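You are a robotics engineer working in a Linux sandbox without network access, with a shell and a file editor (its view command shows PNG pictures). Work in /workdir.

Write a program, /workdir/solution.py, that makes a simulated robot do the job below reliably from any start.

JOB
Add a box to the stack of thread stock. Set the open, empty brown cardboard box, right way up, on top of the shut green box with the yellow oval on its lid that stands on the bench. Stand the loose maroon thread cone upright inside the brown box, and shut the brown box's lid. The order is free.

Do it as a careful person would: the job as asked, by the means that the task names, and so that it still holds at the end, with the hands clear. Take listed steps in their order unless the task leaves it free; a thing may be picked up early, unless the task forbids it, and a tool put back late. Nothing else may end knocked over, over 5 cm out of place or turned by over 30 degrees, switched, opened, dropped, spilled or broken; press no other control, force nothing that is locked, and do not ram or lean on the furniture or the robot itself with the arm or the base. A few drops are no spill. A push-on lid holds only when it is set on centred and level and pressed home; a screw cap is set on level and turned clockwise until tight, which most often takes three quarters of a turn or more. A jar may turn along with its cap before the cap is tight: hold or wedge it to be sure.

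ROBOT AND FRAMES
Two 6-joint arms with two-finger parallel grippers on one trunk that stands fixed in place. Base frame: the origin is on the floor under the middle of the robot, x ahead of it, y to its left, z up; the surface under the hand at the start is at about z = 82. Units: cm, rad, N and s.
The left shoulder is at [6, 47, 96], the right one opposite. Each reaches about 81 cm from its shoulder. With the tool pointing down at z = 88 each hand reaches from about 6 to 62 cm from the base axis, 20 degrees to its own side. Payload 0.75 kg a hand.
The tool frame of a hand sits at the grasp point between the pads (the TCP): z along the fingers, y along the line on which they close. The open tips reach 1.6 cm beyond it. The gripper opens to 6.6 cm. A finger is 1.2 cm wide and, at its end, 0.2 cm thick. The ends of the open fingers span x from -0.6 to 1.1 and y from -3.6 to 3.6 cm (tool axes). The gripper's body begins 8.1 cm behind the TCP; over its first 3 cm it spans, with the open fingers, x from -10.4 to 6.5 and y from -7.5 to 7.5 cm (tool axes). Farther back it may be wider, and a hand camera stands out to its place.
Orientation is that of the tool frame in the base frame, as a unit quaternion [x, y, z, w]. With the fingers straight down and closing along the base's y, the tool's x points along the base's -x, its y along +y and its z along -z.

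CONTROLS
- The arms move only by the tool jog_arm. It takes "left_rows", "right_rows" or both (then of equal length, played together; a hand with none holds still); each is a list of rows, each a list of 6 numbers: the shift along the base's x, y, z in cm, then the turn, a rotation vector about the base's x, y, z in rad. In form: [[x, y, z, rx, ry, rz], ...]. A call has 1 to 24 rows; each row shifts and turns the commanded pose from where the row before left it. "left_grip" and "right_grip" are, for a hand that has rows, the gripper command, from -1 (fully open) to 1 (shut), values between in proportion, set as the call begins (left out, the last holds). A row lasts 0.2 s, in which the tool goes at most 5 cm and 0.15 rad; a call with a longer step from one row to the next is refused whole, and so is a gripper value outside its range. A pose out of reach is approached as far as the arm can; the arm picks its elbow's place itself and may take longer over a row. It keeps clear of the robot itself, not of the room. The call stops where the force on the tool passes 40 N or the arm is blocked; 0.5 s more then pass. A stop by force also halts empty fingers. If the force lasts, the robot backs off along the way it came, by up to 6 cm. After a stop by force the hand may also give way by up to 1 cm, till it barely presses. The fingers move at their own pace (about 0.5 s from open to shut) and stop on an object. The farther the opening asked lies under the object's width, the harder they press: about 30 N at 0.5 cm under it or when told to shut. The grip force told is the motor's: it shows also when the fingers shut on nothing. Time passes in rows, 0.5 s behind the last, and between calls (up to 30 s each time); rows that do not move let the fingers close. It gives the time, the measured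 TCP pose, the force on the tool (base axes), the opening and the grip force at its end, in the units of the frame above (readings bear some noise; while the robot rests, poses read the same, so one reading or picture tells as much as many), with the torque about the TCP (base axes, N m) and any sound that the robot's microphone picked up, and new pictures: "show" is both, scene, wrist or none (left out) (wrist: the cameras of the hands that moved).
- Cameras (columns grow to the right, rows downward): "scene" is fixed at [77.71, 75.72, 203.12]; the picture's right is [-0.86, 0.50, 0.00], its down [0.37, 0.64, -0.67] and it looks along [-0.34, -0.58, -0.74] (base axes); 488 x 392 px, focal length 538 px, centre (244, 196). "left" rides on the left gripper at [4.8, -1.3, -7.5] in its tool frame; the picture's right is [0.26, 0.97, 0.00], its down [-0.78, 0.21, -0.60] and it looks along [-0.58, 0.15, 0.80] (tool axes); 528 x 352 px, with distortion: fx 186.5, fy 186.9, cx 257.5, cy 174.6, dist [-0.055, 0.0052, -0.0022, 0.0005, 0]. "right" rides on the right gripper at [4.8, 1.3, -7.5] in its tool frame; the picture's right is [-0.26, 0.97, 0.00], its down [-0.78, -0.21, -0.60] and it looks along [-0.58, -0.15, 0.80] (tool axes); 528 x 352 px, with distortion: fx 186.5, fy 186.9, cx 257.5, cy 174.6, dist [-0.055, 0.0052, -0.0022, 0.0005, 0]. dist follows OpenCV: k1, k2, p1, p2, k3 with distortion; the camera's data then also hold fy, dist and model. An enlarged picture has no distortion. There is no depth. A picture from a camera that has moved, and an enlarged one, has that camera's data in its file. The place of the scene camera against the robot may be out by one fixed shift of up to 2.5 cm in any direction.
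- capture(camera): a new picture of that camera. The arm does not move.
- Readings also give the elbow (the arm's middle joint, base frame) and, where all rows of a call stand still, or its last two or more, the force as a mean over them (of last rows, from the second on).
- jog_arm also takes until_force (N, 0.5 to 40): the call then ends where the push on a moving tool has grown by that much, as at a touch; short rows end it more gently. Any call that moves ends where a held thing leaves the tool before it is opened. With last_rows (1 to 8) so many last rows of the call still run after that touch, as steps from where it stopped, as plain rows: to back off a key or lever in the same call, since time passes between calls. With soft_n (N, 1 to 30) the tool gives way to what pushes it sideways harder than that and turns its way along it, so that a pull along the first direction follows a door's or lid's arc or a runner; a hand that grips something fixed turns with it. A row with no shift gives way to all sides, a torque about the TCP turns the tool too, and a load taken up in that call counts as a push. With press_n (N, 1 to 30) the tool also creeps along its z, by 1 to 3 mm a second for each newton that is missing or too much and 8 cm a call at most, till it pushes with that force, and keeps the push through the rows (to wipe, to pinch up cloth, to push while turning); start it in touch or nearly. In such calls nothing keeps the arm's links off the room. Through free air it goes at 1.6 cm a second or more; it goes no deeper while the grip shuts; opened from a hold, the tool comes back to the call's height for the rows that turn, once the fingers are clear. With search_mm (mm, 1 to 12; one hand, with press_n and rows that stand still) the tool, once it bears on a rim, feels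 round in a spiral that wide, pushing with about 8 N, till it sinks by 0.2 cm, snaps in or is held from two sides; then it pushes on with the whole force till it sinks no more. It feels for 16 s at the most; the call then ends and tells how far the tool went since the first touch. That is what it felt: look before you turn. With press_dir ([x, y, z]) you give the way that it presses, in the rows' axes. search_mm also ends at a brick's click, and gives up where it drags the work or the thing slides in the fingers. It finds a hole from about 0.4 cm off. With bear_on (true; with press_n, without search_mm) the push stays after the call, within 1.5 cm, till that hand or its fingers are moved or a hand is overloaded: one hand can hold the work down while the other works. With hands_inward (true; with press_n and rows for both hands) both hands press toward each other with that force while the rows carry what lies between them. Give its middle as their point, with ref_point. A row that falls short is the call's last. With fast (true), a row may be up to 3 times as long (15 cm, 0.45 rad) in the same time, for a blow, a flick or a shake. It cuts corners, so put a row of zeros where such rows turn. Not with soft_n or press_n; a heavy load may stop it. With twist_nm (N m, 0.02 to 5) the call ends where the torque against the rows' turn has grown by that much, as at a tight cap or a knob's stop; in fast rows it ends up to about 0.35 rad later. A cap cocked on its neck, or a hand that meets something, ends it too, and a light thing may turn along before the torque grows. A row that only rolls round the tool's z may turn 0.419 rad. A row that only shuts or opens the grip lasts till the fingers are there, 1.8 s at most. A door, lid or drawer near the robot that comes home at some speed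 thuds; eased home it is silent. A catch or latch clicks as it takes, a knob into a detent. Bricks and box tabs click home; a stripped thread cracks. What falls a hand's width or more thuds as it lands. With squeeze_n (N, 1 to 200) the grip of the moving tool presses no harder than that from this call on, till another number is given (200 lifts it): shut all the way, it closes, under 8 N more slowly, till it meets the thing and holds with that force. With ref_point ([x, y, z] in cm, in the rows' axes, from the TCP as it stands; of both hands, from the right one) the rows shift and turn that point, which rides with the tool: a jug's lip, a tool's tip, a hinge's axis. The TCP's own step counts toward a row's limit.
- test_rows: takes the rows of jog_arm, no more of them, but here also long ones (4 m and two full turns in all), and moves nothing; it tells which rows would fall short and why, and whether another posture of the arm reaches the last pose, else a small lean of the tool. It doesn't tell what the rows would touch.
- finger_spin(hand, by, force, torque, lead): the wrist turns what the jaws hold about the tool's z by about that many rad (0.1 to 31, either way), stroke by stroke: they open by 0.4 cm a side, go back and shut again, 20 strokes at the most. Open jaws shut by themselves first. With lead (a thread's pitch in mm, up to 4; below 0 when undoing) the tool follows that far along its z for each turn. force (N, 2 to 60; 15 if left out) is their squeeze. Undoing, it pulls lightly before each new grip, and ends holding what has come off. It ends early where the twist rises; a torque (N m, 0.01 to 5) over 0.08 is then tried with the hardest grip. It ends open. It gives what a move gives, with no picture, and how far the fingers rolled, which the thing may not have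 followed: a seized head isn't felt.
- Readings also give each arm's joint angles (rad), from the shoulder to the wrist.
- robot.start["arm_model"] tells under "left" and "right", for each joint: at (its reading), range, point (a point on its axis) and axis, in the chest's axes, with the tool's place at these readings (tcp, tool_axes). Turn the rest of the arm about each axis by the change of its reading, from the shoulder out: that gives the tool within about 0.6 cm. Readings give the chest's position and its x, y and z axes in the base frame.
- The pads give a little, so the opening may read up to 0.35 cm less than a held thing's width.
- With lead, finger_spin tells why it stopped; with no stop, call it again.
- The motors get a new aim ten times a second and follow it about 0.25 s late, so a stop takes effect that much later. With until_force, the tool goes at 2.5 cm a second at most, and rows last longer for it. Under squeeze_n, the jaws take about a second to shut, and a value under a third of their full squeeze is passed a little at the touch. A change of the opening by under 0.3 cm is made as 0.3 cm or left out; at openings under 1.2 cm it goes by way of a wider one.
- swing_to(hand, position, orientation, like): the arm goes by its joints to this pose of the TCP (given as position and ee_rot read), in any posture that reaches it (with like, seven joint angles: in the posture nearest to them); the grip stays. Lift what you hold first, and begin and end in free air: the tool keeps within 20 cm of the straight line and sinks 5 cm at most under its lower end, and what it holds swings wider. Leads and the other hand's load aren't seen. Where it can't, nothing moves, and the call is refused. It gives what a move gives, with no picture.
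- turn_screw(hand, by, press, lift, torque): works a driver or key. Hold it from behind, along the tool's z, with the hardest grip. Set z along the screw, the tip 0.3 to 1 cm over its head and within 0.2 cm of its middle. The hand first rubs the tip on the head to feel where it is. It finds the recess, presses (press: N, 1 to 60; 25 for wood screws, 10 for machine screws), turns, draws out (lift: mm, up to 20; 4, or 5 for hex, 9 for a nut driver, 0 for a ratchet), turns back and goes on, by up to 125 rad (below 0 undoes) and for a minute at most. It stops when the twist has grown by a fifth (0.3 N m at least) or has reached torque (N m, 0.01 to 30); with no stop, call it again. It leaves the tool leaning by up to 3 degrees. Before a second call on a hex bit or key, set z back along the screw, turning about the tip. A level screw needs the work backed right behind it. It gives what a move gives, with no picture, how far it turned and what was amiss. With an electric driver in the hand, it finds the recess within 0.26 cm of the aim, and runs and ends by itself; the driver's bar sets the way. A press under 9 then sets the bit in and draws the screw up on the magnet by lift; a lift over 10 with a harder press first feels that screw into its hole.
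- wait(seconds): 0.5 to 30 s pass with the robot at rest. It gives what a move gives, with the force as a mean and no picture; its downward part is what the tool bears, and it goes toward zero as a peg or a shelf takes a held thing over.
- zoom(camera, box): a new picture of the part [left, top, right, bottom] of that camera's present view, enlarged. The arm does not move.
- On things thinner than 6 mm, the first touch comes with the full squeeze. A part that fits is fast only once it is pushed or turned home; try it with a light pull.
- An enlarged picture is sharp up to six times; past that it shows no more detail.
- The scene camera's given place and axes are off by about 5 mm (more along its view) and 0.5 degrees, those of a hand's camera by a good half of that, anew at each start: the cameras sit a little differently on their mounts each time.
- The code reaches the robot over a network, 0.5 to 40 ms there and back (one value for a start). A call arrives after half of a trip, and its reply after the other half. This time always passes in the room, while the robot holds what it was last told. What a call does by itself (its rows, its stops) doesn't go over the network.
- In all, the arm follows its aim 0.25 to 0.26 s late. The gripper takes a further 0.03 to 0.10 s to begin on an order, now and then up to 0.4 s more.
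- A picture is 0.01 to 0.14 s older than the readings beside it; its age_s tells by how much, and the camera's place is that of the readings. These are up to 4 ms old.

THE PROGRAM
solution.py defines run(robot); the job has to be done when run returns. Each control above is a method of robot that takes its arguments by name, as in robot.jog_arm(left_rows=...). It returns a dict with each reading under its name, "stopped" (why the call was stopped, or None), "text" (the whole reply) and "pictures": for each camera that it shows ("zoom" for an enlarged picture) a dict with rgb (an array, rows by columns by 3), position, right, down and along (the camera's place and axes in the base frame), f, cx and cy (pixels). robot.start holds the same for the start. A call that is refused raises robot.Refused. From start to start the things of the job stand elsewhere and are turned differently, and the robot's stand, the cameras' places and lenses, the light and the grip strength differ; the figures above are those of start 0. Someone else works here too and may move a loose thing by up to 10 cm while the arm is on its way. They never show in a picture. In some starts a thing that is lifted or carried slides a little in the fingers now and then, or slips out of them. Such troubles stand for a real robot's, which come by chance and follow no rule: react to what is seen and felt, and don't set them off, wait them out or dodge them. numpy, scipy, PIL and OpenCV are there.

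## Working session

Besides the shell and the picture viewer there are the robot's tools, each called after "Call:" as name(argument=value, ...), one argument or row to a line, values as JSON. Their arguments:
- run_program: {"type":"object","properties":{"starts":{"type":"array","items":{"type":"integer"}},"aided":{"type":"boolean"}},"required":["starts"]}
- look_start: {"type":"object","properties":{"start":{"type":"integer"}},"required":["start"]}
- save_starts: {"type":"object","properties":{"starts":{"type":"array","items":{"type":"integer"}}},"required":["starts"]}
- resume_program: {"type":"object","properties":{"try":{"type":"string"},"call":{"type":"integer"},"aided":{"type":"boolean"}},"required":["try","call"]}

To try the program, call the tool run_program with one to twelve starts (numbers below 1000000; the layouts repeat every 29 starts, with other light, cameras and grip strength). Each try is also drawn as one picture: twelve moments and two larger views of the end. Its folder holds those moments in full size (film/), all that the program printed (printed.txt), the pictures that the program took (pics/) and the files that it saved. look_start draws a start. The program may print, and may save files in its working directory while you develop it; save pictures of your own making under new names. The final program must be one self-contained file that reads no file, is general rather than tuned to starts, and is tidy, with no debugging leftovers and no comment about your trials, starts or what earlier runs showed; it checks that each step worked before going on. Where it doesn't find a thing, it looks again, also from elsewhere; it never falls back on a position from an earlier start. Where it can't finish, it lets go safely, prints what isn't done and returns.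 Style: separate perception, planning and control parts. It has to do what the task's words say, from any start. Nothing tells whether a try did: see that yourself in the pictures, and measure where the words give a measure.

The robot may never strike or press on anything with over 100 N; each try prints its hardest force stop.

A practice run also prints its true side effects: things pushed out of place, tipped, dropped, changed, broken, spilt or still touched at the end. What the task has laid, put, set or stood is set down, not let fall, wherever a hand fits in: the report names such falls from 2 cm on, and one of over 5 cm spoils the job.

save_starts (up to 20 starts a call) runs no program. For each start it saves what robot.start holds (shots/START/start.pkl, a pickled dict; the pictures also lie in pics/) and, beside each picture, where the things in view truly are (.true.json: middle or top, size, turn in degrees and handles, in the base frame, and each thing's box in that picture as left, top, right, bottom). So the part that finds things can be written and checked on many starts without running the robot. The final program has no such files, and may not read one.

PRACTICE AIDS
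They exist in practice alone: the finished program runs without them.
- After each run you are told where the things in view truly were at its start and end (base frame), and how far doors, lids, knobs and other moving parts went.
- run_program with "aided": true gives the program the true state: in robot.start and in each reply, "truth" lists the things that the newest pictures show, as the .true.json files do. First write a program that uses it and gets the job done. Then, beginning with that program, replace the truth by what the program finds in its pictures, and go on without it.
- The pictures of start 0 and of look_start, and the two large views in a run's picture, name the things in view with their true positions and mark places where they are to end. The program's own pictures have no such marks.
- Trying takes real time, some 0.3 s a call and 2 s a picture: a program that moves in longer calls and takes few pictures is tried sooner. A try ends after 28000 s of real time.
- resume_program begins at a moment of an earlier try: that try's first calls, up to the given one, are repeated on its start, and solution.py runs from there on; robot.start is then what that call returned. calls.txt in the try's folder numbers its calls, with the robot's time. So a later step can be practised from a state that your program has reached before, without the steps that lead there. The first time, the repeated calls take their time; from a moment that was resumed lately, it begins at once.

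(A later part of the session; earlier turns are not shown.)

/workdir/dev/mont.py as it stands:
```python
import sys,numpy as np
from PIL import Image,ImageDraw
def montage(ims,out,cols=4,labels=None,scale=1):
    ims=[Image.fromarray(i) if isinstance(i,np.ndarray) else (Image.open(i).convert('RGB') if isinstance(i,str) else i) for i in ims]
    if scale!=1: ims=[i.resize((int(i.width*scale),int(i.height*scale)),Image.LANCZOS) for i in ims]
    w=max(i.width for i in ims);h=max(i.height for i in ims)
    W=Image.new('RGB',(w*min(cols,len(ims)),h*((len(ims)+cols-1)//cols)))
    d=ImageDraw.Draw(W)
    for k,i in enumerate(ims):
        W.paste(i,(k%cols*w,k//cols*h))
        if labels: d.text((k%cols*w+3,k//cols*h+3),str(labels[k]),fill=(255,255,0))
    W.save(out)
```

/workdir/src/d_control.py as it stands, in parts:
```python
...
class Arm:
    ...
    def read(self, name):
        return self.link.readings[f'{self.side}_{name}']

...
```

```bash
cd /workdir; cat runs/028_start64/trace.txt | cut -c1-170; cat dev/fits.py
```

```text
  0 survey B/G[ 23.1  16.6 -11.8] y-116 t0 C/B[ 20.1 -27.7  -0.4] t0 L110 maxtilt 0
  3   fit01 G scene 0.58/249 s0 t0.2 d[-3.  -0.8  0. ] err[ 0.  -0.8  0. ] y-1 t*0 sweep
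  4   fit02 G scene 0.71/249 s0 t0.2 d[ 0. -0.  0.] err[ 0.  -0.8  0. ] y-1 t*0 sweep
  5   fit03 B scene 0.49/221 s0 t0.3 d[11.6  4.5 -0. ] err[-0.  -1.2  0. ] y-0 t*0 sweep
  6   fit04 B scene 0.33/169 s0 t0.1 d[ -2.  -20.3   0. ] err[-13.6  30.    0.1] y111 t*0 sweep
  7   fit05 B scene 0.58/221 s1 t0.4 d[ 0.  0. -0.] err[-0.  -1.1  0. ] y-0 t*0 sweep
  7 align_scene B/G[ 23.1  16.6 -11.8] y-116 t0 C/B[ 20.1 -27.7  -0.4] t0 L110 maxtilt 0
  9   fit06 G wrist 0.64/222 s2 t1.3 d[-1.1  0.5 -0.2] err[-1.  -0.2 -0.2] y-5 t*0 
  9       -> left err [-0.2  0.7 -0.2] y-2 skew [ 1.  -0.7  3.2]
  9   loading ((0.0, -2.3), 15)
  9 take_cone B/G[ 23.1  16.6 -11.8] y-116 t0 C/B[ 20.1 -27.7  -0.4] t0 L110 maxtilt 0
 10   grip left -1.00 -> 6.6
 12   fit07 C wrist 0.00/0 s0 t0.0 d[0. 0. 0.] err[-10.8  11.8  -0.1] y0 t*0 
 12   fit08 C wrist 0.06/41 s2 t97.0 d[ 12.2 -16.8  -0.9] err[-1.  -1.2 -3.6] y0 t*0 
 14   fit09 C wrist 0.47/77 s0 t0.4 d[ 11.6 -13.6  -0.2] err[ 0.8 -1.9 -0.3] y0 t*0 
 14   fit10 C wrist 0.37/77 s0 t96.2 d[ 18.4 -16.8   0.8] err[ 0.8 -1.6 -1.8] y0 t*0 
 16   fit11 C wrist 0.45/74 s0 t1.7 d[-0.4  1.7  0.1] err[ 0.4 -0.1  0.1] y0 t*0 
 16   fit12 C wrist 0.25/74 s0 t95.1 d[1.3 5.2 0.1] err[-0.2 -0.5 -2.4] y0 t*0 
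 21   fit13 C wrist 0.51/48 s0 t1.2 d[ 4.6  2.1 -0. ] err[ 0.7 -0.4 -0.1] y0 t*0 
 21   fit14 C wrist 0.34/62 s0 t94.5 d[13.2 -2.5 -0.1] err[ 2.  -1.8 -2.5] y0 t*0 
 25   fit15 C wrist 0.52/74 s0 t1.3 d[-0.1  0.3 -0.2] err[ 0.5 -0.  -0.2] y0 t*0 
 25   fit16 C wrist 0.32/74 s0 t95.6 d[ 7.9 -4.   0.2] err[ 1.4 -1.1 -2.3] y0 t*0 
 30   fit17 C wrist 0.50/74 s0 t0.9 d[ 0.1 -0.2 -0.1] err[ 0.5 -0.1 -0.2] y0 t*0 
 30   fit18 C wrist 0.31/74 s2 t94.8 d[ 7.5 -3.4  0.6] err[ 0.6 -0.4 -1.9] y0 t*0 
 33   fit19 C wrist 0.48/74 s0 t0.5 d[ 0.  -0.  -0.1] err[ 0.5 -0.1 -0.1] y0 t*0 
 33   fit20 C wrist 0.34/74 s1 t94.4 d[ 8.1 -2.5  0.6] err[ 0.7 -0.2 -1.9] y0 t*0 
 34   grip left 1.00 -> 3.83 | B/G[ 23.1  16.6 -11.8] y-116 t0 C/B[ 17.4 -31.7  -0.4] t0 L110 => B/G[ 23.1  16.6 -11.8] y-116 t0 C/B[ 17.4 -31.8  -0.4] t0 L110
 36   creep drift 2.1 [0.  0.1 2.1]
 36   check_cone tip [ 0.1 -0.   4.4] W3.83 lean 21
 36 stand_cone B/G[ 23.1  16.6 -11.8] y-116 t0 C/B[ 17.4 -31.9   1.1] t2 L110 maxtilt 0
 40   check_cone tip [ 0.1 -0.   4.4] W3.83 lean 21
 53   set_down True at -0.2 stretch 33.0 lean 23
 55   grip left -1.00 -> 6.6 | B/G[ 23.1  16.6 -11.8] y-116 t0 C/B[ 40.8 -37.7  -0.4] t1 L110 => B/G[ 23.1  16.6 -11.8] y-116 t0 C/B[ 40.9 -37.7  -0.4] t0 L110
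 64   creep drift 1.8 [ 0.2 -0.   1.6]
 64 take_cone B/G[ 23.1  16.6 -11.8] y-116 t0 C/B[ 40.9 -37.7  -0.4] t0 L110 maxtilt 0
 65   grip left -1.00 -> 6.6
 67   fit21 C wrist 0.57/77 s1 t2.1 d[-0.1  0.5 -0. ] err[ 0.2  0.2 -0.1] y0 t*0 
 67   fit22 C wrist 0.37/74 s1 t92.5 d[ 8.8 -2.1 -1.2] err[ 1.1 -0.2 -3.5] y0 t*0 
 70   fit23 C wrist 0.59/74 s1 t1.9 d[ 0.3  0.1 -0.2] err[ 0.3  0.2 -0.3] y0 t*0 
 70   fit24 C wrist 0.33/74 s0 t96.8 d[-0.4  1.6  0.1] err[-0.4  0.6 -2.5] y0 t*0 
 73   fit25 C wrist 0.59/74 s0 t1.6 d[ 0.1 -0.  -0.2] err[ 0.4  0.2 -0.2] y0 t*0 
 73   fit26 C wrist 0.34/74 s0 t93.8 d[1.5 0.8 0.2] err[ 1.7 -0.1 -2.2] y0 t*0 
 78   fit27 C wrist 0.58/74 s0 t1.7 d[ 0.2  0.  -0.1] err[ 0.4  0.1 -0.1] y0 t*0 
 78   fit28 C wrist 0.35/74 s6 t98.2 d[ 9.7 -0.6  1.7] err[ 1.5  0.1 -1. ] y0 t*0 
 81   fit29 C wrist 0.54/74 s0 t1.4 d[ 0.1  0.  -0.2] err[ 0.5  0.1 -0.2] y0 t*0 
 81   fit30 C wrist 0.32/74 s2 t96.1 d[10.2 -0.3  1. ] err[ 2.   0.2 -1.6] y0 t*0 
 82   grip left 1.00 -> 3.81 | B/G[ 23.1  16.6 -11.8] y-116 t0 C/B[ 40.9 -37.7  -0.4] t0 L110 => B/G[ 23.1  16.6 -11.8] y-116 t0 C/B[ 40.9 -37.8  -0.4] t0 L110
 84   creep drift 1.7 [ 0.5 -0.2  1.6]
 84   check_cone tip [-0.1  0.   4.6] W3.81 lean 15
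 86   grip left -1.00 -> 6.6 | B/G[ 23.1  16.6 -11.8] y-116 t0 C/B[ 35.1 -30.4   8. ] t26 L110 => B/G[ 23.1  16.6 -11.8] y-116 t0 C/B[ 36.  -31.1  -0.4] t40 L110
 87   grip left 1.00 -> 0.0 | B/G[ 23.1  16.6 -11.8] y-116 t0 C/B[ 36.  -31.1  -0.4] t40 L110 => B/G[ 23.1  16.6 -11.8] y-116 t0 C/B[ 38.5 -32.8  -2.9] t95 L110
 87 recover B/G[ 23.1  16.6 -11.8] y-116 t0 C/B[ 38.5 -32.8  -2.9] t95 L110 maxtilt 0
 88   grip left -1.00 -> 6.6
 93   grip right -0.27 -> 4.2
 93 take_cone B/G[ 23.1  16.6 -11.8] y-116 t0 C/B[ 38.5 -32.8  -2.9] t95 L110 maxtilt 0
 94   grip left -1.00 -> 6.6
 97   fit31 C wrist 0.20/77 s0 t1.2 d[-3.4  6.5  0.3] err[0.3 0.9 2.7] y0 t*95 
 97   fit32 C wrist 0.46/74 s0 t95.1 d[2.4 2.4 0. ] err[-0.2  0.7 -0. ] y0 t*95 
100   fit33 C wrist 0.30/74 s0 t0.9 d[ 1.6 -1.   0.1] err[ 1.4 -0.2  2.5] y0 t*95 
100   fit34 C wrist 0.44/74 s0 t95.4 d[ 7.7 -4.4 -0.1] err[ 1.1  0.1 -0.1] y0 t*95 
102   fit35 C wrist 0.29/74 s1 t2.3 d[-0.3 -0.1 -0.6] err[ 0.9 -0.1  1.8] y0 t*95 
102   fit36 C wrist 0.44/74 s0 t95.3 d[ 6.  -3.8 -0.2] err[ 0.7  0.  -0.2] y0 t*95 
107   fit37 C wrist 0.26/67 s0 t0.8 d[-1.1  1.1  0.1] err[-0.3  1.2  2.6] y0 t*95 
107   fit38 C wrist 0.34/74 s0 t94.9 d[ 6.2 -3.6 -0. ] err[0.5 0.2 0. ] y0 t*95 
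110   fit39 C wrist 0.33/58 s1 t2.6 d[-0.9  1.   0.1] err[-0.2  1.1  2.6] y0 t*95 
110   fit40 C wrist 0.32/74 s0 t93.7 d[ 6.8 -4.6 -0.3] err[ 0.9 -0.6 -0.2] y0 t*95 
110 SETBACK the cone is no longer where it was
110 recover B/G[ 23.1  16.6 -11.8] y-116 t0 C/B[ 38.5 -32.8  -2.9] t95 L110 maxtilt 0
111   grip left -1.00 -> 6.6
117   grip right -0.27 -> 4.2
117 take_cone B/G[ 23.1  16.6 -11.8] y-116 t0 C/B[ 38.5 -32.8  -2.9] t95 L110 maxtilt 0
118   grip left -1.00 -> 6.6
121   fit41 C wrist 0.09/77 s0 t0.8 d[-3.7  3.4 -0.1] err[-1.1 -0.1  2.3] y0 t*95 
121   fit42 C wrist 0.44/74 s0 t95.2 d[ 3.4  0.3 -0.1] err[-0.1  0.7 -0.1] y0 t*95 
123   fit43 C wrist 0.12/77 s0 t1.7 d[-2.4 -0.4 -0.1] err[ 1.1 -1.2  2.3] y0 t*95 
123   fit44 C wrist 0.40/74 s0 t94.6 d[ 2.2 -1.8 -0.1] err[-0.7  1.  -0.1] y0 t*95 
125   fit45 C wrist 0.33/77 s0 t1.4 d[-2.8  0.5 -0.2] err[ 0.6 -0.5  2.3] y0 t*95 
125   fit46 C wrist 0.39/74 s0 t94.9 d[ 3.1 -3.  -0.2] err[ 0.4 -0.  -0.2] y0 t*95 
127   fit47 C wrist 0.35/77 s1 t3.0 d[ -3.8 -18.1  -0.5] err[-0.5  0.9  2. ] y0 t*95 
127   fit48 C wrist 0.49/77 s3 t91.7 d[  3.7 -24.6  -1.8] err[ 0.8 -1.7 -1.6] y0 t*95 
130   fit49 C wrist 0.30/74 s1 t2.1 d[0.6 0.3 0. ] err[ 1.5 -1.2  2.5] y0 t*95 
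130   fit50 C wrist 0.41/74 s0 t95.1 d[ 6.2 -1.9 -0.1] err[ 0.7  0.2 -0.1] y0 t*95 
133   fit51 C wrist 0.31/74 s0 t2.0 d[ 0.1  0.5 -0. ] err[0.8 0.6 2.4] y0 t*95 
133   fit52 C wrist 0.44/74 s0 t95.2 d[ 6.6 -3.9 -0.2] err[ 0.8  0.1 -0.2] y0 t*95 
138   fit53 C wrist 0.24/74 s4 t3.0 d[ 0.3 -1.  -1.1] err[ 1.3 -0.9  1.4] y0 t*95 
138   fit54 C wrist 0.35/74 s0 t95.2 d[ 6.1 -3.6 -0.1] err[ 0.4  0.2 -0.1] y0 t*95 
141   fit55 C wrist 0.18/71 s1 t0.4 d[ 0.6 -0.9 -0.7] err[ 1.  -0.7  1.7] y0 t*95 
141   fit56 C wrist 0.32/74 s0 t95.5 d[ 6.5 -3.9 -0. ] err[ 0.5  0.1 -0.1] y0 t*95 
141 SETBACK the cone is no longer where it was
141 recover B/G[ 23.1  16.6 -11.8] y-116 t0 C/B[ 38.5 -32.8  -2.9] t95 L110 maxtilt 0
142   grip left -1.00 -> 6.6
148   grip right -0.27 -> 4.2
148 take_cone B/G[ 23.1  16.6 -11.8] y-116 t0 C/B[ 38.5 -32.8  -2.9] t95 L110 maxtilt 0
149   grip left -1.00 -> 6.6
152   fit57 C wrist 0.06/77 s0 t0.5 d[-3.9  3.4 -0. ] err[-1.3 -0.1  2.4] y0 t*95 
152   fit58 C wrist 0.44/74 s0 t95.2 d[ 3.4  0.3 -0.1] err[-0.2  0.7 -0.1] y0 t*95 
155   fit59 C wrist 0.30/74 s0 t0.5 d[ 1.4 -0.4  0.1] err[1.2 0.3 2.5] y0 t*95 
155   fit60 C wrist 0.43/74 s0 t95.2 d[ 7.8 -4.5 -0.1] err[ 1.2 -0.  -0.2] y0 t*95 
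158   fit61 C wrist 0.30/74 s1 t1.9 d[-0.1  0.3 -0.5] err[1.1 0.2 2. ] y0 t*95 
158   fit62 C wrist 0.42/74 s0 t95.4 d[ 6.1 -3.7 -0.2] err[ 0.8  0.1 -0.3] y0 t*95 
163   fit63 C wrist 0.26/74 s4 t4.7 d[-0.5 -0.1 -0.8] err[0.7 0.  1.6] y0 t*95 
163   fit64 C wrist 0.36/74 s0 t94.9 d[ 6.  -3.7 -0.2] err[ 0.4  0.2 -0.2] y0 t*95 
166   fit65 C wrist 0.29/71 s6 t3.9 d[ 0.2 -0.8 -1.3] err[ 0.9 -0.4  1.1] y0 t*95 
166   fit66 C wrist 0.33/74 s0 t95.8 d[ 6.5 -3.9 -0. ] err[ 0.4  0.1 -0.1] y0 t*95 
166 SETBACK the cone is no longer where it was
166 recover B/G[ 23.1  16.6 -11.8] y-116 t0 C/B[ 38.5 -32.8  -2.9] t95 L110 maxtilt 0
167   grip left -1.00 -> 6.6
173   grip right -0.27 -> 4.2
173 take_cone B/G[ 23.1  16.6 -11.8] y-116 t0 C/B[ 38.5 -32.8  -2.9] t95 L110 maxtilt 0
174   grip left -1.00 -> 6.6
177   fit67 C wrist 0.20/77 s0 t1.2 d[-2.2  4.5  0.2] err[0.2 0.9 2.7] y0 t*95 
177   fit68 C wrist 0.44/74 s1 t95.2 d[ 3.4  0.2 -0.2] err[-0.2  0.6 -0.2] y0 t*95 
180   fit69 C wrist 0.33/74 s1 t2.2 d[ 1.5 -0.5 -0.3] err[ 1.3 -0.   2.2] y0 t*95 
180   fit70 C wrist 0.46/74 s0 t95.3 d[ 7.7 -4.5 -0.1] err[ 1.2 -0.  -0.2] y0 t*95 
182   fit71 C wrist 0.27/74 s0 t1.4 d[-0.3  0.6  0. ] err[0.9 0.5 2.5] y0 t*95 
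182   fit72 C wrist 0.43/74 s0 t95.4 d[ 6.  -3.7 -0.2] err[ 0.8  0.1 -0.2] y0 t*95 
187   fit73 C wrist 0.27/74 s4 t4.8 d[-0.5  0.  -0.8] err[0.6 0.1 1.7] y0 t*95 
187   fit74 C wrist 0.36/74 s0 t95.1 d[ 6.1 -3.7 -0. ] err[ 0.5  0.2 -0. ] y0 t*95 
190   fit75 C wrist 0.26/74 s3 t2.0 d[ 0.6 -1.  -1. ] err[ 1.2 -0.9  1.4] y0 t*95 
190   fit76 C wrist 0.31/74 s0 t95.5 d[ 6.4 -3.9 -0.1] err[ 0.4  0.1 -0.1] y0 t*95 
190 SETBACK the cone is no longer where it was
190 let_go B/G[ 23.1  16.6 -11.8] y-116 t0 C/B[ 38.5 -32.8  -2.9] t95 L110 maxtilt 0
190 recover B/G[ 23.1  16.6 -11.8] y-116 t0 C/B[ 38.5 -32.8  -2.9] t95 L110 maxtilt 0
191   grip left -1.00 -> 6.6
194   creep drift 1.5 [0.1 0.1 1.5]
197   grip right -0.27 -> 4.2
197 END B/G[ 23.1  16.6 -11.8] y-116 t0 C/B[ 38.5 -32.8  -2.9] t95 L110 maxtilt 0 cpu 56
import sys,glob;sys.path.insert(0,'/workdir/dev')
from mont import *
fs=[]
for a in sys.argv[1:]:
    if a.isdigit(): fs.append(d+'/fit%02d.jpg'%int(a))
    else: d=sorted(glob.glob('/workdir/runs/*'+a))[-1]
montage(fs,'/workdir/pics/z.png',cols=4 if len(fs)>9 else 3,scale=.7 if len(fs)>9 else .85)
```

```bash
cd /workdir; python dev/fits.py 028_start64 17 19 36 38 40 48
```

```text
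(no output)
```

View /workdir/pics/z.png

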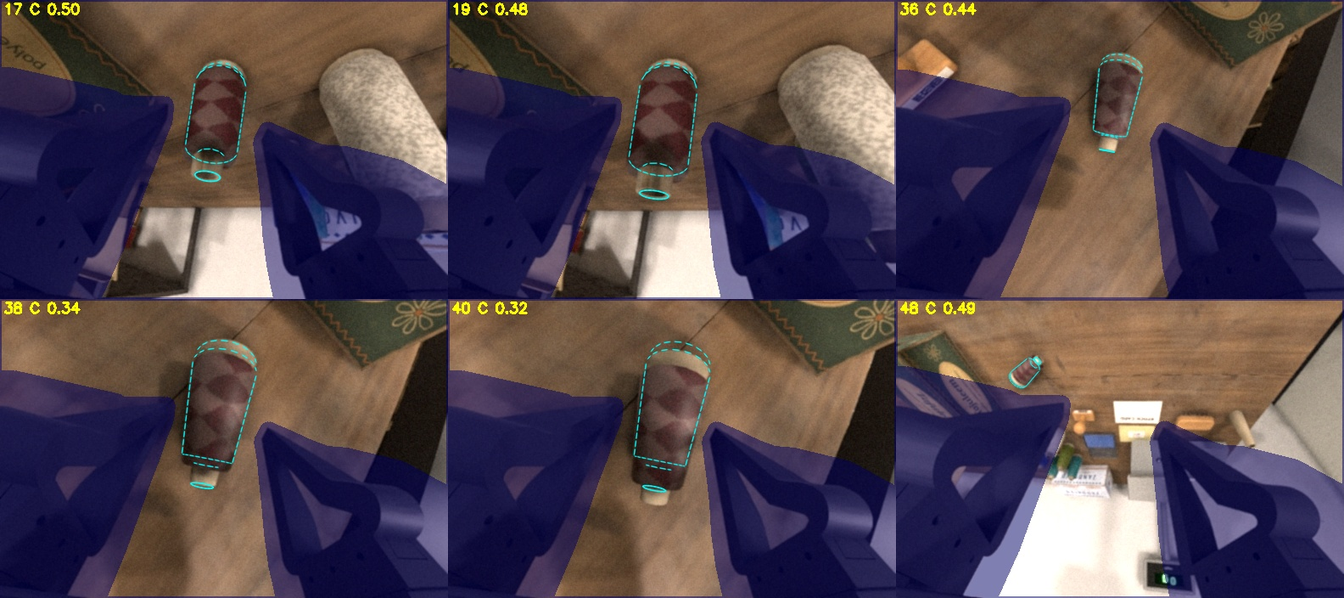

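```bash
cd /workdir; cat dev/ed.py; cat runs/028_start65/printed.txt; grep -v "fit\|creep\|->" runs/028_start65/trace.txt | cut -c1-150
```

```text
A,B,E,C,D,J=['/workdir/src/'+n+'.py' for n in('a_head','b_perception','bb_eyes','c_planning','d_control','e_job')]
def sub(path,old,new,count=1):
    s=open(path).read(); assert old in s,(path,old[:70]); open(path,'w').write(s.replace(old,new,count))
def between(path,a,b,new):
    s=open(path).read(); i=s.index(a); j=s.index(b,i) if b else len(s); open(path,'w').write(s[:i]+new+s[j:])
Setback: test drop
Done.
  0 survey B/G[ 23.8  10.  -11.8] y-37 t0 C/B[-15.5 -36.9  -0.4] t0 L110 maxtilt 0
 10 align_scene B/G[ 23.8  10.  -11.8] y-37 t0 C/B[-15.5 -36.9  -0.4] t0 L110 maxtilt 0
 12   loading ((-1.3, -7.5), 25)
 12 take_cone B/G[ 23.8  10.  -11.8] y-37 t0 C/B[-15.5 -36.9  -0.4] t0 L110 maxtilt 0
 38   check_cone tip [0.2 0.1 4.4] W3.83 lean 26
 43   SOUND ['heard: thud']
 44 recover B/G[ 23.8  10.  -11.8] y-37 t0 C/B[-33.1 -42.5  -2.9] t95 L110 maxtilt 0
 51 take_cone B/G[ 23.8  10.  -11.8] y-37 t0 C/B[-33.1 -42.5  -2.9] t95 L110 maxtilt 0
 73   check_cone tip [ 0.2 -0.1  3.5] W3.99 lean 61
 73 stand_cone B/G[ 23.8  10.  -11.8] y-37 t0 C/B[-33.2 -42.8  -0.5] t96 L110 maxtilt 0
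 78   check_cone tip [ 0.2 -0.1  3.5] W3.99 lean 61
 90   set_down True at 0.5 stretch 42.7 lean 62
 99 take_cone B/G[ 23.8  10.  -11.8] y-37 t0 C/B[-34.4 -42.1  -0.4] t0 L110 maxtilt 0
120   check_cone tip [0.3 0.  4.6] W3.80 lean 26
120   check_cone tip [0.3 0.  4.6] W3.80 lean 26
122   refresh lid 110 off [24.4  9.9  0. ] yaw -38
122 take_box B/G[ 23.8  10.  -11.8] y-37 t0 C/B[-34.4 -42.3   2.1] t1 L110 maxtilt 0
136 put_box B/G[ 23.9  10.1 -11.7] y-37 t0 C/B[-34.4 -42.2   2.5] t1 L110 maxtilt 0
154   set_down True at 0.3 stretch 53.2 lean 29
171   set_down True at -0.6 stretch 51.6 lean 31
180   check_cone tip [0.3 0.  4.6] W3.80 lean 26
182   refresh lid 110 off [-1.1 -9.8 11.8] yaw -0
182 take_box B/G[-1.4 -7.3 -0. ] y0 t0 C/B[-27.6   4.5  -8.8] t1 L110 maxtilt 8
195 put_box B/G[-1.4 -7.1 -0. ] y0 t0 C/B[-27.6   4.3  -8.7] t1 L110 maxtilt 0
220   set_down True at 0.1 stretch 51.4 lean 34
230   check_cone tip [0.3 0.  4.6] W3.80 lean 26
232   refresh lid 110 off [-0.9 -9.8 11.8] yaw -0
232 take_box B/G[-1.1 -6.9 -0. ] y0 t0 C/B[-27.8   4.2  -8.6] t1 L110 maxtilt 3
246 put_box B/G[-1.1 -6.8 -0. ] y0 t0 C/B[-27.8   4.   -8.6] t1 L110 maxtilt 0
264   set_down True at 0.2 stretch 52.2 lean 34
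284   set_down True at -0.2 stretch 51.4 lean 35
299   set_down True at -0.1 stretch 52.8 lean 35
310   check_cone tip [0.3 0.  4.8] W3.76 lean 26
312   refresh lid 110 off [-1.5 -5.1 11.8] yaw -1
312 take_box B/G[-1.4 -4.9 -0. ] y0 t0 C/B[-27.4   1.6  -8.5] t1 L111 maxtilt 3
326 put_box B/G[-1.5 -4.8 -0. ] y0 t0 C/B[-27.3   1.5  -8.5] t1 L111 maxtilt 0
346   set_down True at 0.2 stretch 50.8 lean 39
366   set_down True at -0.2 stretch 50.1 lean 41
375   check_cone tip [0.3 0.  4.8] W3.76 lean 26
377   refresh lid 110 off [-1.4 -7.9 11.8] yaw -2
377 put_cone B/G[-1.3 -7.5 -0. ] y-2 t0 C/B[-27.7   3.3  -8.5] t1 L111 maxtilt 3
377   plan spot [ 2.4 -0.1] turn 40 lean 26 room [2.5 1.3 0.5 0.5 1.2 0.6 0.6]
383   plan spot [ 2.5 -1.6] turn 40 lean 26 room [2.5 1.5 0.8 0.6 1.3 0.7 0.7]
385   check_cone tip [0.3 0.  4.8] W3.76 lean 26
386   plan spot [ 2.5 -1.6] turn 40 lean 26 room [2.5 1.5 0.7 0.6 1.3 0.7 0.7]
406   set_down True at -0.5 stretch 54.7 lean 27
422 look_inside B/G[-1.3 -7.5 -0. ] y-2 t0 C/B[ 2.1 -1.8 -0.1] t0 L111 maxtilt 0
433   refresh lid 110 off [-1.2 -7.9 11.8] yaw -2
433 shut_lid B/G[-1.3 -7.5 -0. ] y-2 t0 C/B[ 2.1 -1.8 -0.1] t0 L111 maxtilt 0
467   SOUND ['heard: thud']
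469   set_down True at -0.3 stretch 51.7 lean 55
480   refresh lid 0 off [-1.8 -7.9 11.8] yaw -2
480 square_up B/G[-1.8 -7.5 -0. ] y-2 t0 C/B[ 2.1 -1.8 -0.1] t0 L-0 maxtilt 0
507   refresh lid 0 off [-1.9 -0.1 11.8] yaw 0
507 square_up B/G[-2.1 -0.2 -0. ] y1 t0 C/B[ 2.1 -1.8 -0.1] t0 L-0 maxtilt 0
527   refresh lid 0 off [ 0.4  0.  11.8] yaw -0
527 END B/G[ 0.2  0.  -0. ] y-2 t0 C/B[ 2.1 -1.8 -0.1] t0 L-0 maxtilt 0 cpu 44
```

```bash
cd /workdir; awk '$1>=136 && $1<=377' runs/028_start65/trace.txt | grep "fit\|refresh\|_box" | cut -c1-150; head -16 runs/028_start65/trace.txt | cut -c1-150
```

```text
136 put_box B/G[ 23.9  10.1 -11.7] y-37 t0 C/B[-34.4 -42.2   2.5] t1 L110 maxtilt 0
142   fit33 B scene 0.39/99 s8 t8.3 d[-2.2  0.9 -0.4] err[-1.6  0.2 -0.2] y2 t*1 
142   fit34 G scene 0.62/175 s0 t0.1 d[0.1 0.1 0. ] err[ 0.2 -0.1  0. ] y1 t*0 
157   fit35 B scene 0.50/134 s4 t0.7 d[ 2.  -0.5  0. ] err[ 0.1 -0.3  0.1] y1 t*0 
157   fit36 G scene 0.61/123 s0 t0.1 d[-0.   0.1  0. ] err[0.2 0.  0. ] y1 t*0 
174   fit37 B scene 0.40/110 s1 t0.5 d[-0.2 -0.1  0. ] err[-0.2 -0.3  0.1] y1 t*0 
174   fit38 G scene 0.63/132 s0 t0.1 d[ 0.1 -0.   0. ] err[ 0.3 -0.   0. ] y1 t*0 
181   fit39 G scene 0.64/130 s0 t0.1 d[ 0. -0.  0.] err[ 0.3 -0.   0. ] y1 t*0 
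182   fit40 B scene 0.44/115 s3 t0.5 d[-2.  -0.2  0. ] err[-2.2 -0.4  0.1] y0 t*0 
182   refresh lid 110 off [-1.1 -9.8 11.8] yaw -0
182 take_box B/G[-1.4 -7.3 -0. ] y0 t0 C/B[-27.6   4.5  -8.8] t1 L110 maxtilt 8
185   fit41 B wrist 0.68/172 s3 t1.0 d[ 2.1  0.2 -0.4] err[-0.  -0.1 -0.3] y1 t*0 
187   fit42 B wrist 0.67/114 s1 t0.5 d[ 0.1 -0.1  0.1] err[ 0.3 -0.   0.1] y1 t*0 
195 put_box B/G[-1.4 -7.1 -0. ] y0 t0 C/B[-27.6   4.3  -8.7] t1 L110 maxtilt 0
201   fit43 B scene 0.45/101 s1 t1.8 d[-0.4  0.4  0. ] err[-0.1  0.3  0.3] y1 t*2 
201   fit44 G scene 0.65/164 s0 t0.2 d[-0.  0.  0.] err[ 0.3 -0.   0. ] y1 t*0 
223   fit45 B scene 0.41/108 s1 t0.5 d[ 0.3 -0.6  0. ] err[-0.1 -0.2  0.1] y0 t*0 
223   fit46 G scene 0.61/129 s0 t0.1 d[0. 0. 0.] err[ 0.3 -0.1  0. ] y1 t*0 
231   fit47 G scene 0.63/130 s0 t0.1 d[-0. -0.  0.] err[ 0.3 -0.1  0. ] y1 t*0 
232   fit48 B scene 0.42/115 s5 t0.4 d[-2.5 -0.2  0. ] err[-2.6 -0.4  0.1] y0 t*0 
232   refresh lid 110 off [-0.9 -9.8 11.8] yaw -0
232 take_box B/G[-1.1 -6.9 -0. ] y0 t0 C/B[-27.8   4.2  -8.6] t1 L110 maxtilt 3
235   fit49 B wrist 0.66/164 s4 t0.6 d[2.8 0.7 0. ] err[0.2 0.3 0.1] y1 t*0 
237   fit50 B wrist 0.67/115 s1 t0.5 d[ 0.2 -0.2  0.1] err[ 0.3 -0.   0.1] y1 t*0 
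246 put_box B/G[-1.1 -6.8 -0. ] y0 t0 C/B[-27.8   4.   -8.6] t1 L110 maxtilt 0
252   fit51 B scene 0.39/85 s5 t2.8 d[-1.9  0.7  0. ] err[-1.7  0.5  0.2] y3 t*0 
252   fit52 G scene 0.63/170 s0 t0.2 d[0. 0. 0.] err[ 0.3 -0.1  0. ] y1 t*0 
267   fit53 B scene 0.51/134 s3 t0.5 d[ 1.9 -1.   0. ] err[ 0.1 -0.3  0.1] y3 t*0 
267   fit54 G scene 0.62/139 s0 t0.2 d[-0.  0.  0.] err[ 0.2 -0.   0. ] y0 t*0 
287   fit55 B scene 0.40/93 s3 t0.3 d[-2.5 -0.2  0. ] err[-2.2 -0.3  0.1] y1 t*0 
287   fit56 G scene 0.59/139 s0 t0.1 d[ 0. -0.  0.] err[ 0.2 -0.1  0. ] y1 t*0 
302   fit57 B scene 0.55/138 s3 t0.4 d[ 2.3 -0.1  0. ] err[ 0.1 -0.1  0.1] y1 t*0 
302   fit58 G scene 0.61/108 s0 t0.1 d[-0.  0.  0.] err[ 0.2 -0.   0. ] y1 t*0 
311   fit59 G scene 0.63/108 s0 t0.1 d[ 0. -0.  0.] err[ 0.3 -0.   0. ] y2 t*0 
312   fit60 B scene 0.56/146 s1 t0.4 d[-0. -0.  0.] err[ 0.1 -0.2  0.1] y1 t*0 
312   refresh lid 110 off [-1.5 -5.1 11.8] yaw -1
312 take_box B/G[-1.4 -4.9 -0. ] y0 t0 C/B[-27.4   1.6  -8.5] t1 L111 maxtilt 3
315   fit61 B wrist 0.68/175 s0 t0.2 d[ 0.2  0.3 -0. ] err[0.3 0.2 0. ] y1 t*0 
317   fit62 B wrist 0.67/117 s0 t0.3 d[ 0.1 -0.1  0.1] err[0.4 0.1 0.1] y0 t*0 
326 put_box B/G[-1.5 -4.8 -0. ] y0 t0 C/B[-27.3   1.5  -8.5] t1 L111 maxtilt 0
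331   fit63 B scene 0.39/85 s5 t2.0 d[-1.8  0.8  0.1] err[-1.5  0.7  0.3] y4 t*1 
331   fit64 G scene 0.63/168 s0 t0.2 d[0. 0. 0.] err[ 0.3 -0.   0. ] y2 t*0 
349   fit65 B scene 0.47/133 s3 t0.5 d[ 1.6 -1.   0. ] err[ 0.2 -0.3  0.1] y4 t*0 
349   fit66 G scene 0.62/136 s0 t0.2 d[-0.  0.  0.] err[0.2 0.  0. ] y1 t*0 
369   fit67 B scene 0.48/121 s1 t0.4 d[-0.2 -0.1  0. ] err[-0.  -0.2  0.1] y2 t*0 
369   fit68 G scene 0.63/127 s0 t0.0 d[ 0. -0.  0.] err[ 0.3 -0.   0. ] y1 t*0 
376   fit69 G scene 0.64/127 s0 t0.1 d[ 0. -0.  0.] err[ 0.3 -0.   0. ] y1 t*0 
377   fit70 B scene 0.51/138 s1 t0.4 d[-0.1  0.   0. ] err[-0.1 -0.2  0.1] y2 t*0 
377   refresh lid 110 off [-1.4 -7.9 11.8] yaw -2
  0 survey B/G[ 23.8  10.  -11.8] y-37 t0 C/B[-15.5 -36.9  -0.4] t0 L110 maxtilt 0
  3   fit01 G scene 0.60/249 s0 t0.2 d[ 1.2 -6.4  0. ] err[-0.8 -1.3  0. ] y0 t*0 sweep
  4   fit02 G scene 0.70/249 s0 t0.3 d[ 0.  -0.1  0. ] err[-0.7 -1.4  0. ] y0 t*0 sweep
  5   fit03 B scene 0.40/188 s0 t0.0 d[5.2 3.4 0. ] err[-0.5 -2.2  0.1] y0 t*0 sweep
  6   fit04 B scene 0.51/80 s0 t0.2 d[18.2 -3.8 -0. ] err[12.5 46.6  0. ] y-4 t*0 sweep
  7   fit05 B scene 0.43/59 s0 t0.1 d[-5.5  4.9  0. ] err[ 7.  51.5  0. ] y-5 t*0 sweep
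  9   fit06 B wrist 0.59/174 s0 t1.1 d[5.2 6.5 0.1] err[-0.6  1.   0.2] y-3 t*0 sweep
  9       -> right err [-1.1  1.2 -0. ] y-2 skew [0.5 1.  0.2]
 10 align_scene B/G[ 23.8  10.  -11.8] y-37 t0 C/B[-15.5 -36.9  -0.4] t0 L110 maxtilt 0
 12   fit07 G wrist 0.77/221 s2 t2.4 d[2.5 1.6 0.3] err[1.6 0.3 0.3] y1 t*0 
 12       -> left err [ 0.3  0.2 -0.3] y0 skew [ 0.4  2.3 -1.1]
 12   loading ((-1.3, -7.5), 25)
 12 take_cone B/G[ 23.8  10.  -11.8] y-37 t0 C/B[-15.5 -36.9  -0.4] t0 L110 maxtilt 0
 13   grip left -1.00 -> 6.6
 15   fit08 C wrist 0.71/61 s0 t1.1 d[ -9.7 -11.1  -0.1] err[ 0.5  0.  -0.1] y0 t*0 
 18   fit09 C wrist 0.70/74 s0 t1.0 d[-0.5 -0.2 -0.1] err[ 0.  -0.1 -0.1] y0 t*0 
```

```bash
cd /workdir; python dev/fits.py 028_start65 37 40 48 55 60 5
```

```text
(no output)
```

View /workdir/pics/z.png

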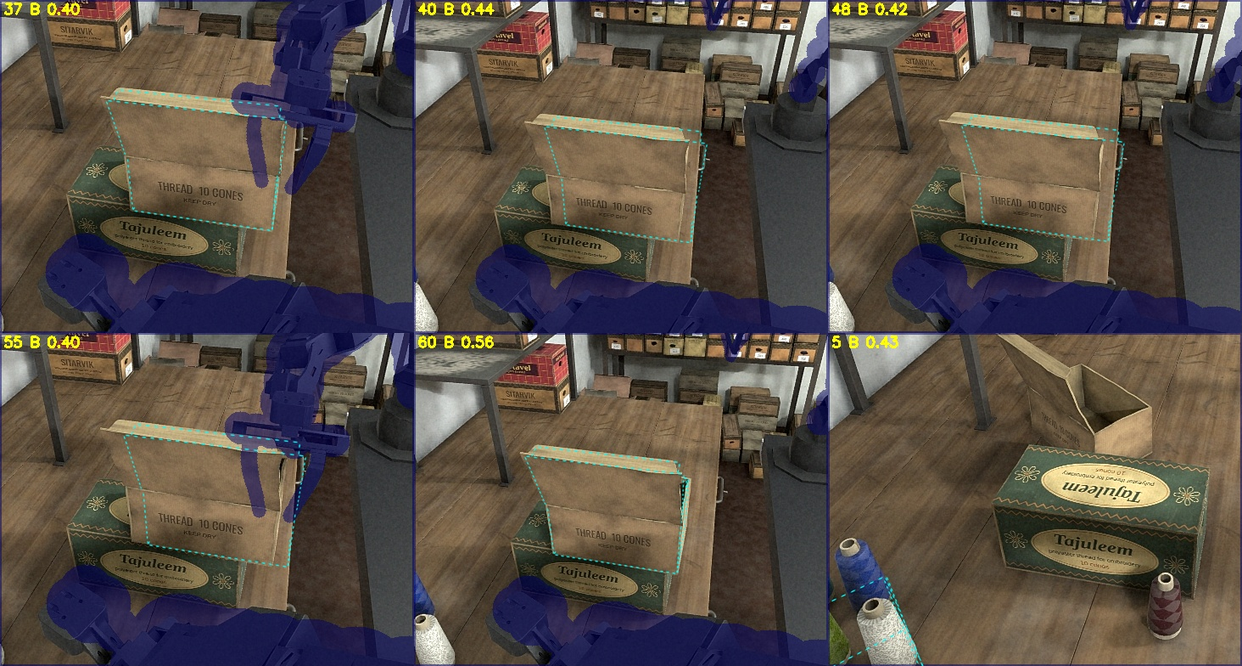

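```bash
cd /workdir; cat > dev/s1.py <<'E'
import glob,re,sys
import numpy as np
rows=[]
for d in sorted(glob.glob('/workdir/runs/02[1-8]_*')):
    try: L=open(d+'/trace.txt').read().splitlines()
    except: continue
    ph=''
    for l in L:
        m=re.match(r'\s*\d+ (\w+) B/G',l)
        if m: ph=m.group(1)
        m=re.match(r'\s*\d+\s+fit(\d+) B scene ([\d.]+)/(\d+) s(\d+) t([\d.]+) d\[(.*?)\] err\[(.*?)\] y(-?\d+) t\*(\d+)(.*)',l)
        if m:
            e=np.array(m.group(7).split(),float); dd=np.array(m.group(6).split(),float)
            rows.append((d.split('/')[-1],int(m.group(1)),ph,float(m.group(2)),int(m.group(3)),dd,e,int(m.group(8)),m.group(10)))
print(len(rows))
import collections
c=collections.Counter(); 
for r in rows:
    if r[2] in('survey',): continue
    c[r[2]]+=1
    if np.hypot(*r[6][:2])>1.5: print(r[0],r[1],r[2],r[3],r[4],'d',r[5],'err',r[6],r[7],r[8])
print(c)
E
python dev/s1.py
```

```text
565
021_start15 3  0.69 243 d [ 0.2 -0.2  0. ] err [-2.2 -0.5  0.1] 1  sweep
021_start15 4  0.74 245 d [-0. -0.  0.] err [-2.2 -0.6  0.1] 1  sweep
021_start21 23 put_box 0.65 150 d [0.6 0.5 0.7] err [0.6 1.5 0.1] -2  
021_start21 25 put_box 0.64 149 d [ 0.1 -0.1  0. ] err [0.5 1.6 0.1] -1  
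021_start21 28 put_box 0.67 228 d [-0.1 -0.1  0. ] err [0.5 1.5 0.1] 0  
023_start103 16 put_box 0.55 133 d [ 1.4  1.6 -1.1] err [ 0.3  2.6 -1.8] -3  
023_start42 23 put_box 0.66 178 d [ 0.1  0.2 -0. ] err [0.7 1.4 0. ] 0  
023_start42 26 put_box 0.64 201 d [-0.  0.  0.] err [0.7 1.4 0.1] 0  
023_start42 34 look_inside 0.66 200 d [-0.2  0.6  0. ] err [0.8 1.4 0.1] 0  
023_start48 16 take_cone 0.61 212 d [-0. -0.  0.] err [ 0.  -2.4  0.1] -1  
023_start50 19 put_box 0.59 116 d [ 0.2  0.8 -0. ] err [-0.1  1.5  0. ] 1  
023_start50 26 put_box 0.57 113 d [ 0.4 -0.  -0. ] err [-0.3  1.6  0. ] 0  
023_start50 29 put_box 0.6 134 d [ 0.1  0.1 -0. ] err [-0.2  1.7  0. ] 0  
023_start50 36 look_inside 0.62 151 d [-0.2  0.6 -0. ] err [-0.2  1.6  0. ] -1  
024_start52 3  0.52 206 d [ 1.  -2.3  0. ] err [-2.2 -2.7  0.1] -1  sweep
024_start52 4  0.38 95 d [14.7  6.2  0. ] err [11.5 61.9  0.1] 71  sweep
024_start52 5  0.63 206 d [-0.   0.1  0. ] err [-2.3 -2.6  0.1] -1  sweep
024_start52 18 take_cone 0.63 197 d [0. 0. 0.] err [-0.7 -1.5  0.1] -1  
024_start53 25 put_box 0.56 193 d [0.3 2.  0. ] err [0.3 1.5 0.1] 0  
024_start53 27 put_box 0.55 190 d [-0.1 -0.2  0. ] err [0.3 1.5 0.1] -1  
024_start53 42 shut_lid 0.56 133 d [0.2 0.8 0. ] err [0.3 1.5 0.1] 0  
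024_start53 44 square_up 0.53 133 d [-1.  -0.1  0. ] err [0.3 1.6 0.1] 1  
024_start58 3  0.45 205 d [-1.4 -7.1  0. ] err [-1.4 -2.7  0.1] 0  sweep
024_start58 4  0.38 146 d [ -1. -17.   0.] err [-0.9 43.4  0.1] 140  sweep
024_start58 5  0.55 205 d [-0.   0.1  0. ] err [-1.4 -2.7  0.1] 0  sweep
024_start60 3  0.49 223 d [ 6.6 -5.2  0. ] err [ 0.1 -4.3  0.1] -2  sweep
024_start60 4  0.31 156 d [ -1.7 -28.9  -0. ] err [-8.2 28.   0. ] 145  sweep
024_start60 5  0.61 223 d [-0.  -0.1  0. ] err [ 0.1 -4.4  0.1] -1  sweep
024_start60 14 take_cone 0.58 223 d [-0.  0.  0.] err [ 0.1 -1.5  0.1] -2  
025_start3 24 put_box 0.5 117 d [-0.2  1.7 -0.5] err [-0.3  2.1  2.2] 1  
025_start3 26 put_box 0.44 108 d [-0.4  0.3 -0.9] err [-0.4  2.6  1.1] -1  
025_start60 3  0.49 223 d [ 6.6 -5.2  0. ] err [ 0.1 -4.3  0.1] -2  sweep
025_start60 4  0.31 156 d [ -1.7 -28.9  -0. ] err [-8.2 28.   0. ] 145  sweep
025_start60 5  0.61 223 d [-0.  -0.1  0. ] err [ 0.1 -4.4  0.1] -1  sweep
026_start3 25 recover 0.19 125 d [-1.5  0.6 -0. ] err [-0.1  2.3 11.8] -1  REJECTED far0.22@18
026_start3 27 recover 0.33 117 d [-17.8 -27.2   0. ] err [-16.4 -25.5  11.9] -14  sweep
026_start3 29 recover 0.32 138 d [  9.  -24.3   0. ] err [ 16.1 -24.8  11.9] 7  sweep
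026_start51 17 recover 0.24 230 d [ 1.2 -0.1 -0. ] err [ 1.2 -1.  11.8] 3  REJECTED far0.27@5
026_start51 19 recover 0.38 114 d [-21.1 -29.6  -0. ] err [-21.1 -30.6  11.8] -70  sweep
026_start53 22 recover 0.2 232 d [2.5 2.1 0. ] err [ 1.5 -4.7 10. ] -3  REJECTED far0.25@11
026_start53 23 recover 0.27 228 d [ 1.  9. -0.] err [ 0.1  2.2 -1.9] -180  sweep
026_start53 24 recover 0.36 195 d [-3.9 24.2  0. ] err [-4.8 17.4 10. ] -164  sweep
026_start53 25 recover 0.36 183 d [-2.1 27.7  0. ] err [-7.8 27.4 -1.8] -168  sweep
026_start53 26 recover 0.37 196 d [-24.6   7.1  -0. ] err [-30.3   6.8   9.9] -77  sweep
026_start53 27 recover 0.41 196 d [-0.1  0.2 -0. ] err [-30.4   7.    9.9] -77  sweep
026_start53 33 recover 0.2 232 d [2.5 2.1 0. ] err [ 1.5 -4.7 10. ] -3  REJECTED far0.25@11
026_start53 34 recover 0.27 228 d [ 1.  9. -0.] err [ 0.1  2.2 -1.9] -180  sweep
026_start53 35 recover 0.34 172 d [-6. 22. -0.] err [-6.9 15.2  9.9] -131  sweep
026_start53 36 recover 0.36 183 d [-2.  27.7 -0. ] err [-7.8 27.4 -1.9] -168  sweep
026_start53 37 recover 0.37 196 d [-24.6   7.   -0. ] err [-30.4   6.8   9.9] -77  sweep
026_start53 38 recover 0.4 196 d [-0.   0.3 -0. ] err [-30.4   7.    9.9] -77  sweep
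026_start53 44 recover 0.2 232 d [2.5 2.1 0. ] err [ 1.6 -4.7 10. ] -3  REJECTED far0.25@11
026_start53 45 recover 0.27 228 d [ 1.1  9.  -0. ] err [ 0.1  2.2 -1.9] -180  sweep
026_start53 46 recover 0.36 195 d [-3.9 24.2  0. ] err [-4.9 17.4 10. ] -165  sweep
026_start53 47 recover 0.36 183 d [-2.1 27.7  0. ] err [-7.8 27.4 -1.9] -168  sweep
026_start53 48 recover 0.38 196 d [-24.6   7.1  -0. ] err [-30.4   6.8   9.9] -77  sweep
026_start53 49 recover 0.4 196 d [-0.   0.2 -0. ] err [-30.4   7.    9.9] -77  sweep
026_start53 55 recover 0.2 232 d [2.5 2.1 0. ] err [ 1.5 -4.7 10. ] -3  REJECTED far0.24@11
026_start53 56 recover 0.27 228 d [ 1.1  9.  -0. ] err [ 0.1  2.2 -1.9] -180  sweep
026_start53 57 recover 0.36 195 d [-3.9 24.1  0. ] err [-4.8 17.3 10. ] -164  sweep
026_start53 58 recover 0.37 183 d [-2.1 27.7  0. ] err [-7.9 27.4 -1.8] -167  sweep
026_start53 59 recover 0.37 196 d [-24.6   7.   -0. ] err [-30.4   6.8   9.9] -77  sweep
026_start53 60 recover 0.4 182 d [ 0.1  0.  -0. ] err [-7.8 27.5 -1.9] -167  sweep
026_start58 3  0.45 205 d [-1.4 -7.1  0. ] err [-1.4 -2.7  0.1] 0  sweep
026_start58 4  0.39 146 d [ -1. -17.   0.] err [-0.9 43.4  0.1] 140  sweep
026_start58 5  0.55 205 d [-0.   0.1  0. ] err [-1.4 -2.7  0.1] 0  sweep
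026_start58 22 recover 0.42 143 d [ 3.5 24.4 -0. ] err [ 2.6 21.3  0. ] 11  sweep
026_start58 23 recover 0.38 101 d [-24.3 -23.3  -0. ] err [-25.2 -26.4  11.8] -12  sweep
026_start58 25 recover 0.35 136 d [ 12.1 -26.6   0. ] err [ 17.2 -31.7  11.9] 4  sweep
026_start58 26 recover 0.25 141 d [-3.4  0.6 -0. ] err [-0.8 22.   0. ] 10  sweep
027_start53 80 shut_lid 0.5 133 d [0.  0.9 0. ] err [0.4 1.5 0.1] 0  
027_start53 82 square_up 0.51 133 d [-0.8 -0.   0. ] err [0.4 1.6 0.1] 1  
027_start58 3  0.45 205 d [-1.4 -7.1  0. ] err [-1.4 -2.7  0.1] 0  sweep
027_start58 4  0.38 146 d [ -1. -17.   0.] err [-0.9 43.3  0.1] 140  sweep
027_start58 5  0.55 205 d [-0.   0.1  0. ] err [-1.4 -2.7  0.1] 0  sweep
028_start58 3  0.44 205 d [-1.4 -7.1  0. ] err [-1.4 -2.7  0.1] 0  sweep
028_start58 4  0.38 146 d [ -1. -17.   0.] err [-0.9 43.3  0.1] 140  sweep
028_start58 5  0.55 205 d [-0.   0.1  0. ] err [-1.4 -2.7  0.1] 0  sweep
028_start65 33 put_box 0.39 99 d [-2.2  0.9 -0.4] err [-1.6  0.2 -0.2] 2  
028_start65 40 put_box 0.44 115 d [-2.  -0.2  0. ] err [-2.2 -0.4  0.1] 0  
028_start65 48 put_box 0.42 115 d [-2.5 -0.2  0. ] err [-2.6 -0.4  0.1] 0  
028_start65 51 put_box 0.39 85 d [-1.9  0.7  0. ] err [-1.7  0.5  0.2] 3  
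028_start65 55 put_box 0.4 93 d [-2.5 -0.2  0. ] err [-2.2 -0.3  0.1] 1  
028_start65 63 put_box 0.39 85 d [-1.8  0.8  0.1] err [-1.5  0.7  0.3] 4  
Counter({'put_box': 196, 'square_up': 54, 'take_cone': 49, 'look_inside': 48, 'shut_lid': 48, 'recover': 43, '': 25})
```

```bash
cd /workdir; cat > dev/s2.py <<'E'
import glob,re,sys
import numpy as np
seen=set(); T=[];F=[]
for d in sorted(glob.glob('/workdir/runs/0[12]*_*'))[::-1]:
    st=d.split('_')[-1]
    try: L=open(d+'/trace.txt').read().splitlines()
    except: continue
    if st in seen: continue
    if not any('err[' in l for l in L): continue
    seen.add(st)
    for l in L:
        if 'align_scene' in l or 'take_' in l: break
        m=re.match(r'\s*\d+\s+fit(\d+) ([BG]) scene ([\d.]+)/(\d+) s(\d+) t([\d.]+) d\[(.*?)\] err\[(.*?)\] y(-?\d+)',l)
        if m:
            e=np.array(m.group(8).split(),float)
            (T if np.hypot(*e[:2])<6 and abs(int(m.group(9)))<10 else F).append((st,m.group(2),float(m.group(3)),int(m.group(4))))
print(len(seen))
print('true, fewest seen',sorted(T,key=lambda r:r[3])[:12])
print('true, lowest score',sorted(T,key=lambda r:r[2])[:12])
print('false',sorted(F,key=lambda r:-r[2]))
E
python dev/s2.py
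```

```text
47
true, fewest seen [('start43', 'B', 0.48, 175), ('start43', 'B', 0.56, 175), ('start65', 'B', 0.4, 188), ('start3', 'B', 0.45, 193), ('start3', 'B', 0.54, 193), ('start7', 'B', 0.42, 196), ('start7', 'B', 0.51, 196), ('start41', 'B', 0.71, 200), ('start61', 'B', 0.55, 201), ('start61', 'B', 0.63, 201), ('start41', 'B', 0.73, 202), ('start58', 'B', 0.44, 205)]
true, lowest score [('start65', 'B', 0.4, 188), ('start7', 'B', 0.42, 196), ('start58', 'B', 0.44, 205), ('start3', 'B', 0.45, 193), ('start9', 'B', 0.46, 219), ('start43', 'B', 0.48, 175), ('start64', 'B', 0.49, 221), ('start60', 'B', 0.49, 223), ('start45', 'B', 0.49, 205), ('start63', 'B', 0.5, 224), ('start57', 'B', 0.5, 241), ('start50', 'B', 0.5, 214)]
false [('start48', 'B', 0.62, 213), ('start48', 'B', 0.57, 214), ('start65', 'B', 0.51, 80), ('start45', 'B', 0.45, 72), ('start43', 'B', 0.44, 150), ('start65', 'B', 0.43, 59), ('start47', 'B', 0.43, 171), ('start12', 'G', 0.43, 249), ('start61', 'B', 0.42, 224), ('start18', 'B', 0.41, 168), ('start8', 'B', 0.41, 183), ('start46', 'B', 0.39, 166), ('start58', 'B', 0.38, 146), ('start52', 'B', 0.38, 95), ('start6', 'B', 0.38, 174), ('start53', 'B', 0.37, 145), ('start66', 'B', 0.36, 169), ('start9', 'B', 0.35, 132), ('start63', 'B', 0.34, 180), ('start50', 'B', 0.34, 146), ('start12', 'G', 0.34, 249), ('start2', 'B', 0.34, 205), ('start64', 'B', 0.33, 169), ('start46', 'B', 0.33, 170), ('start10', 'B', 0.33, 184), ('start3', 'B', 0.32, 159), ('start57', 'B', 0.32, 88), ('start46', 'B', 0.32, 65), ('start60', 'B', 0.31, 156), ('start7', 'B', 0.3, 171)]
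```

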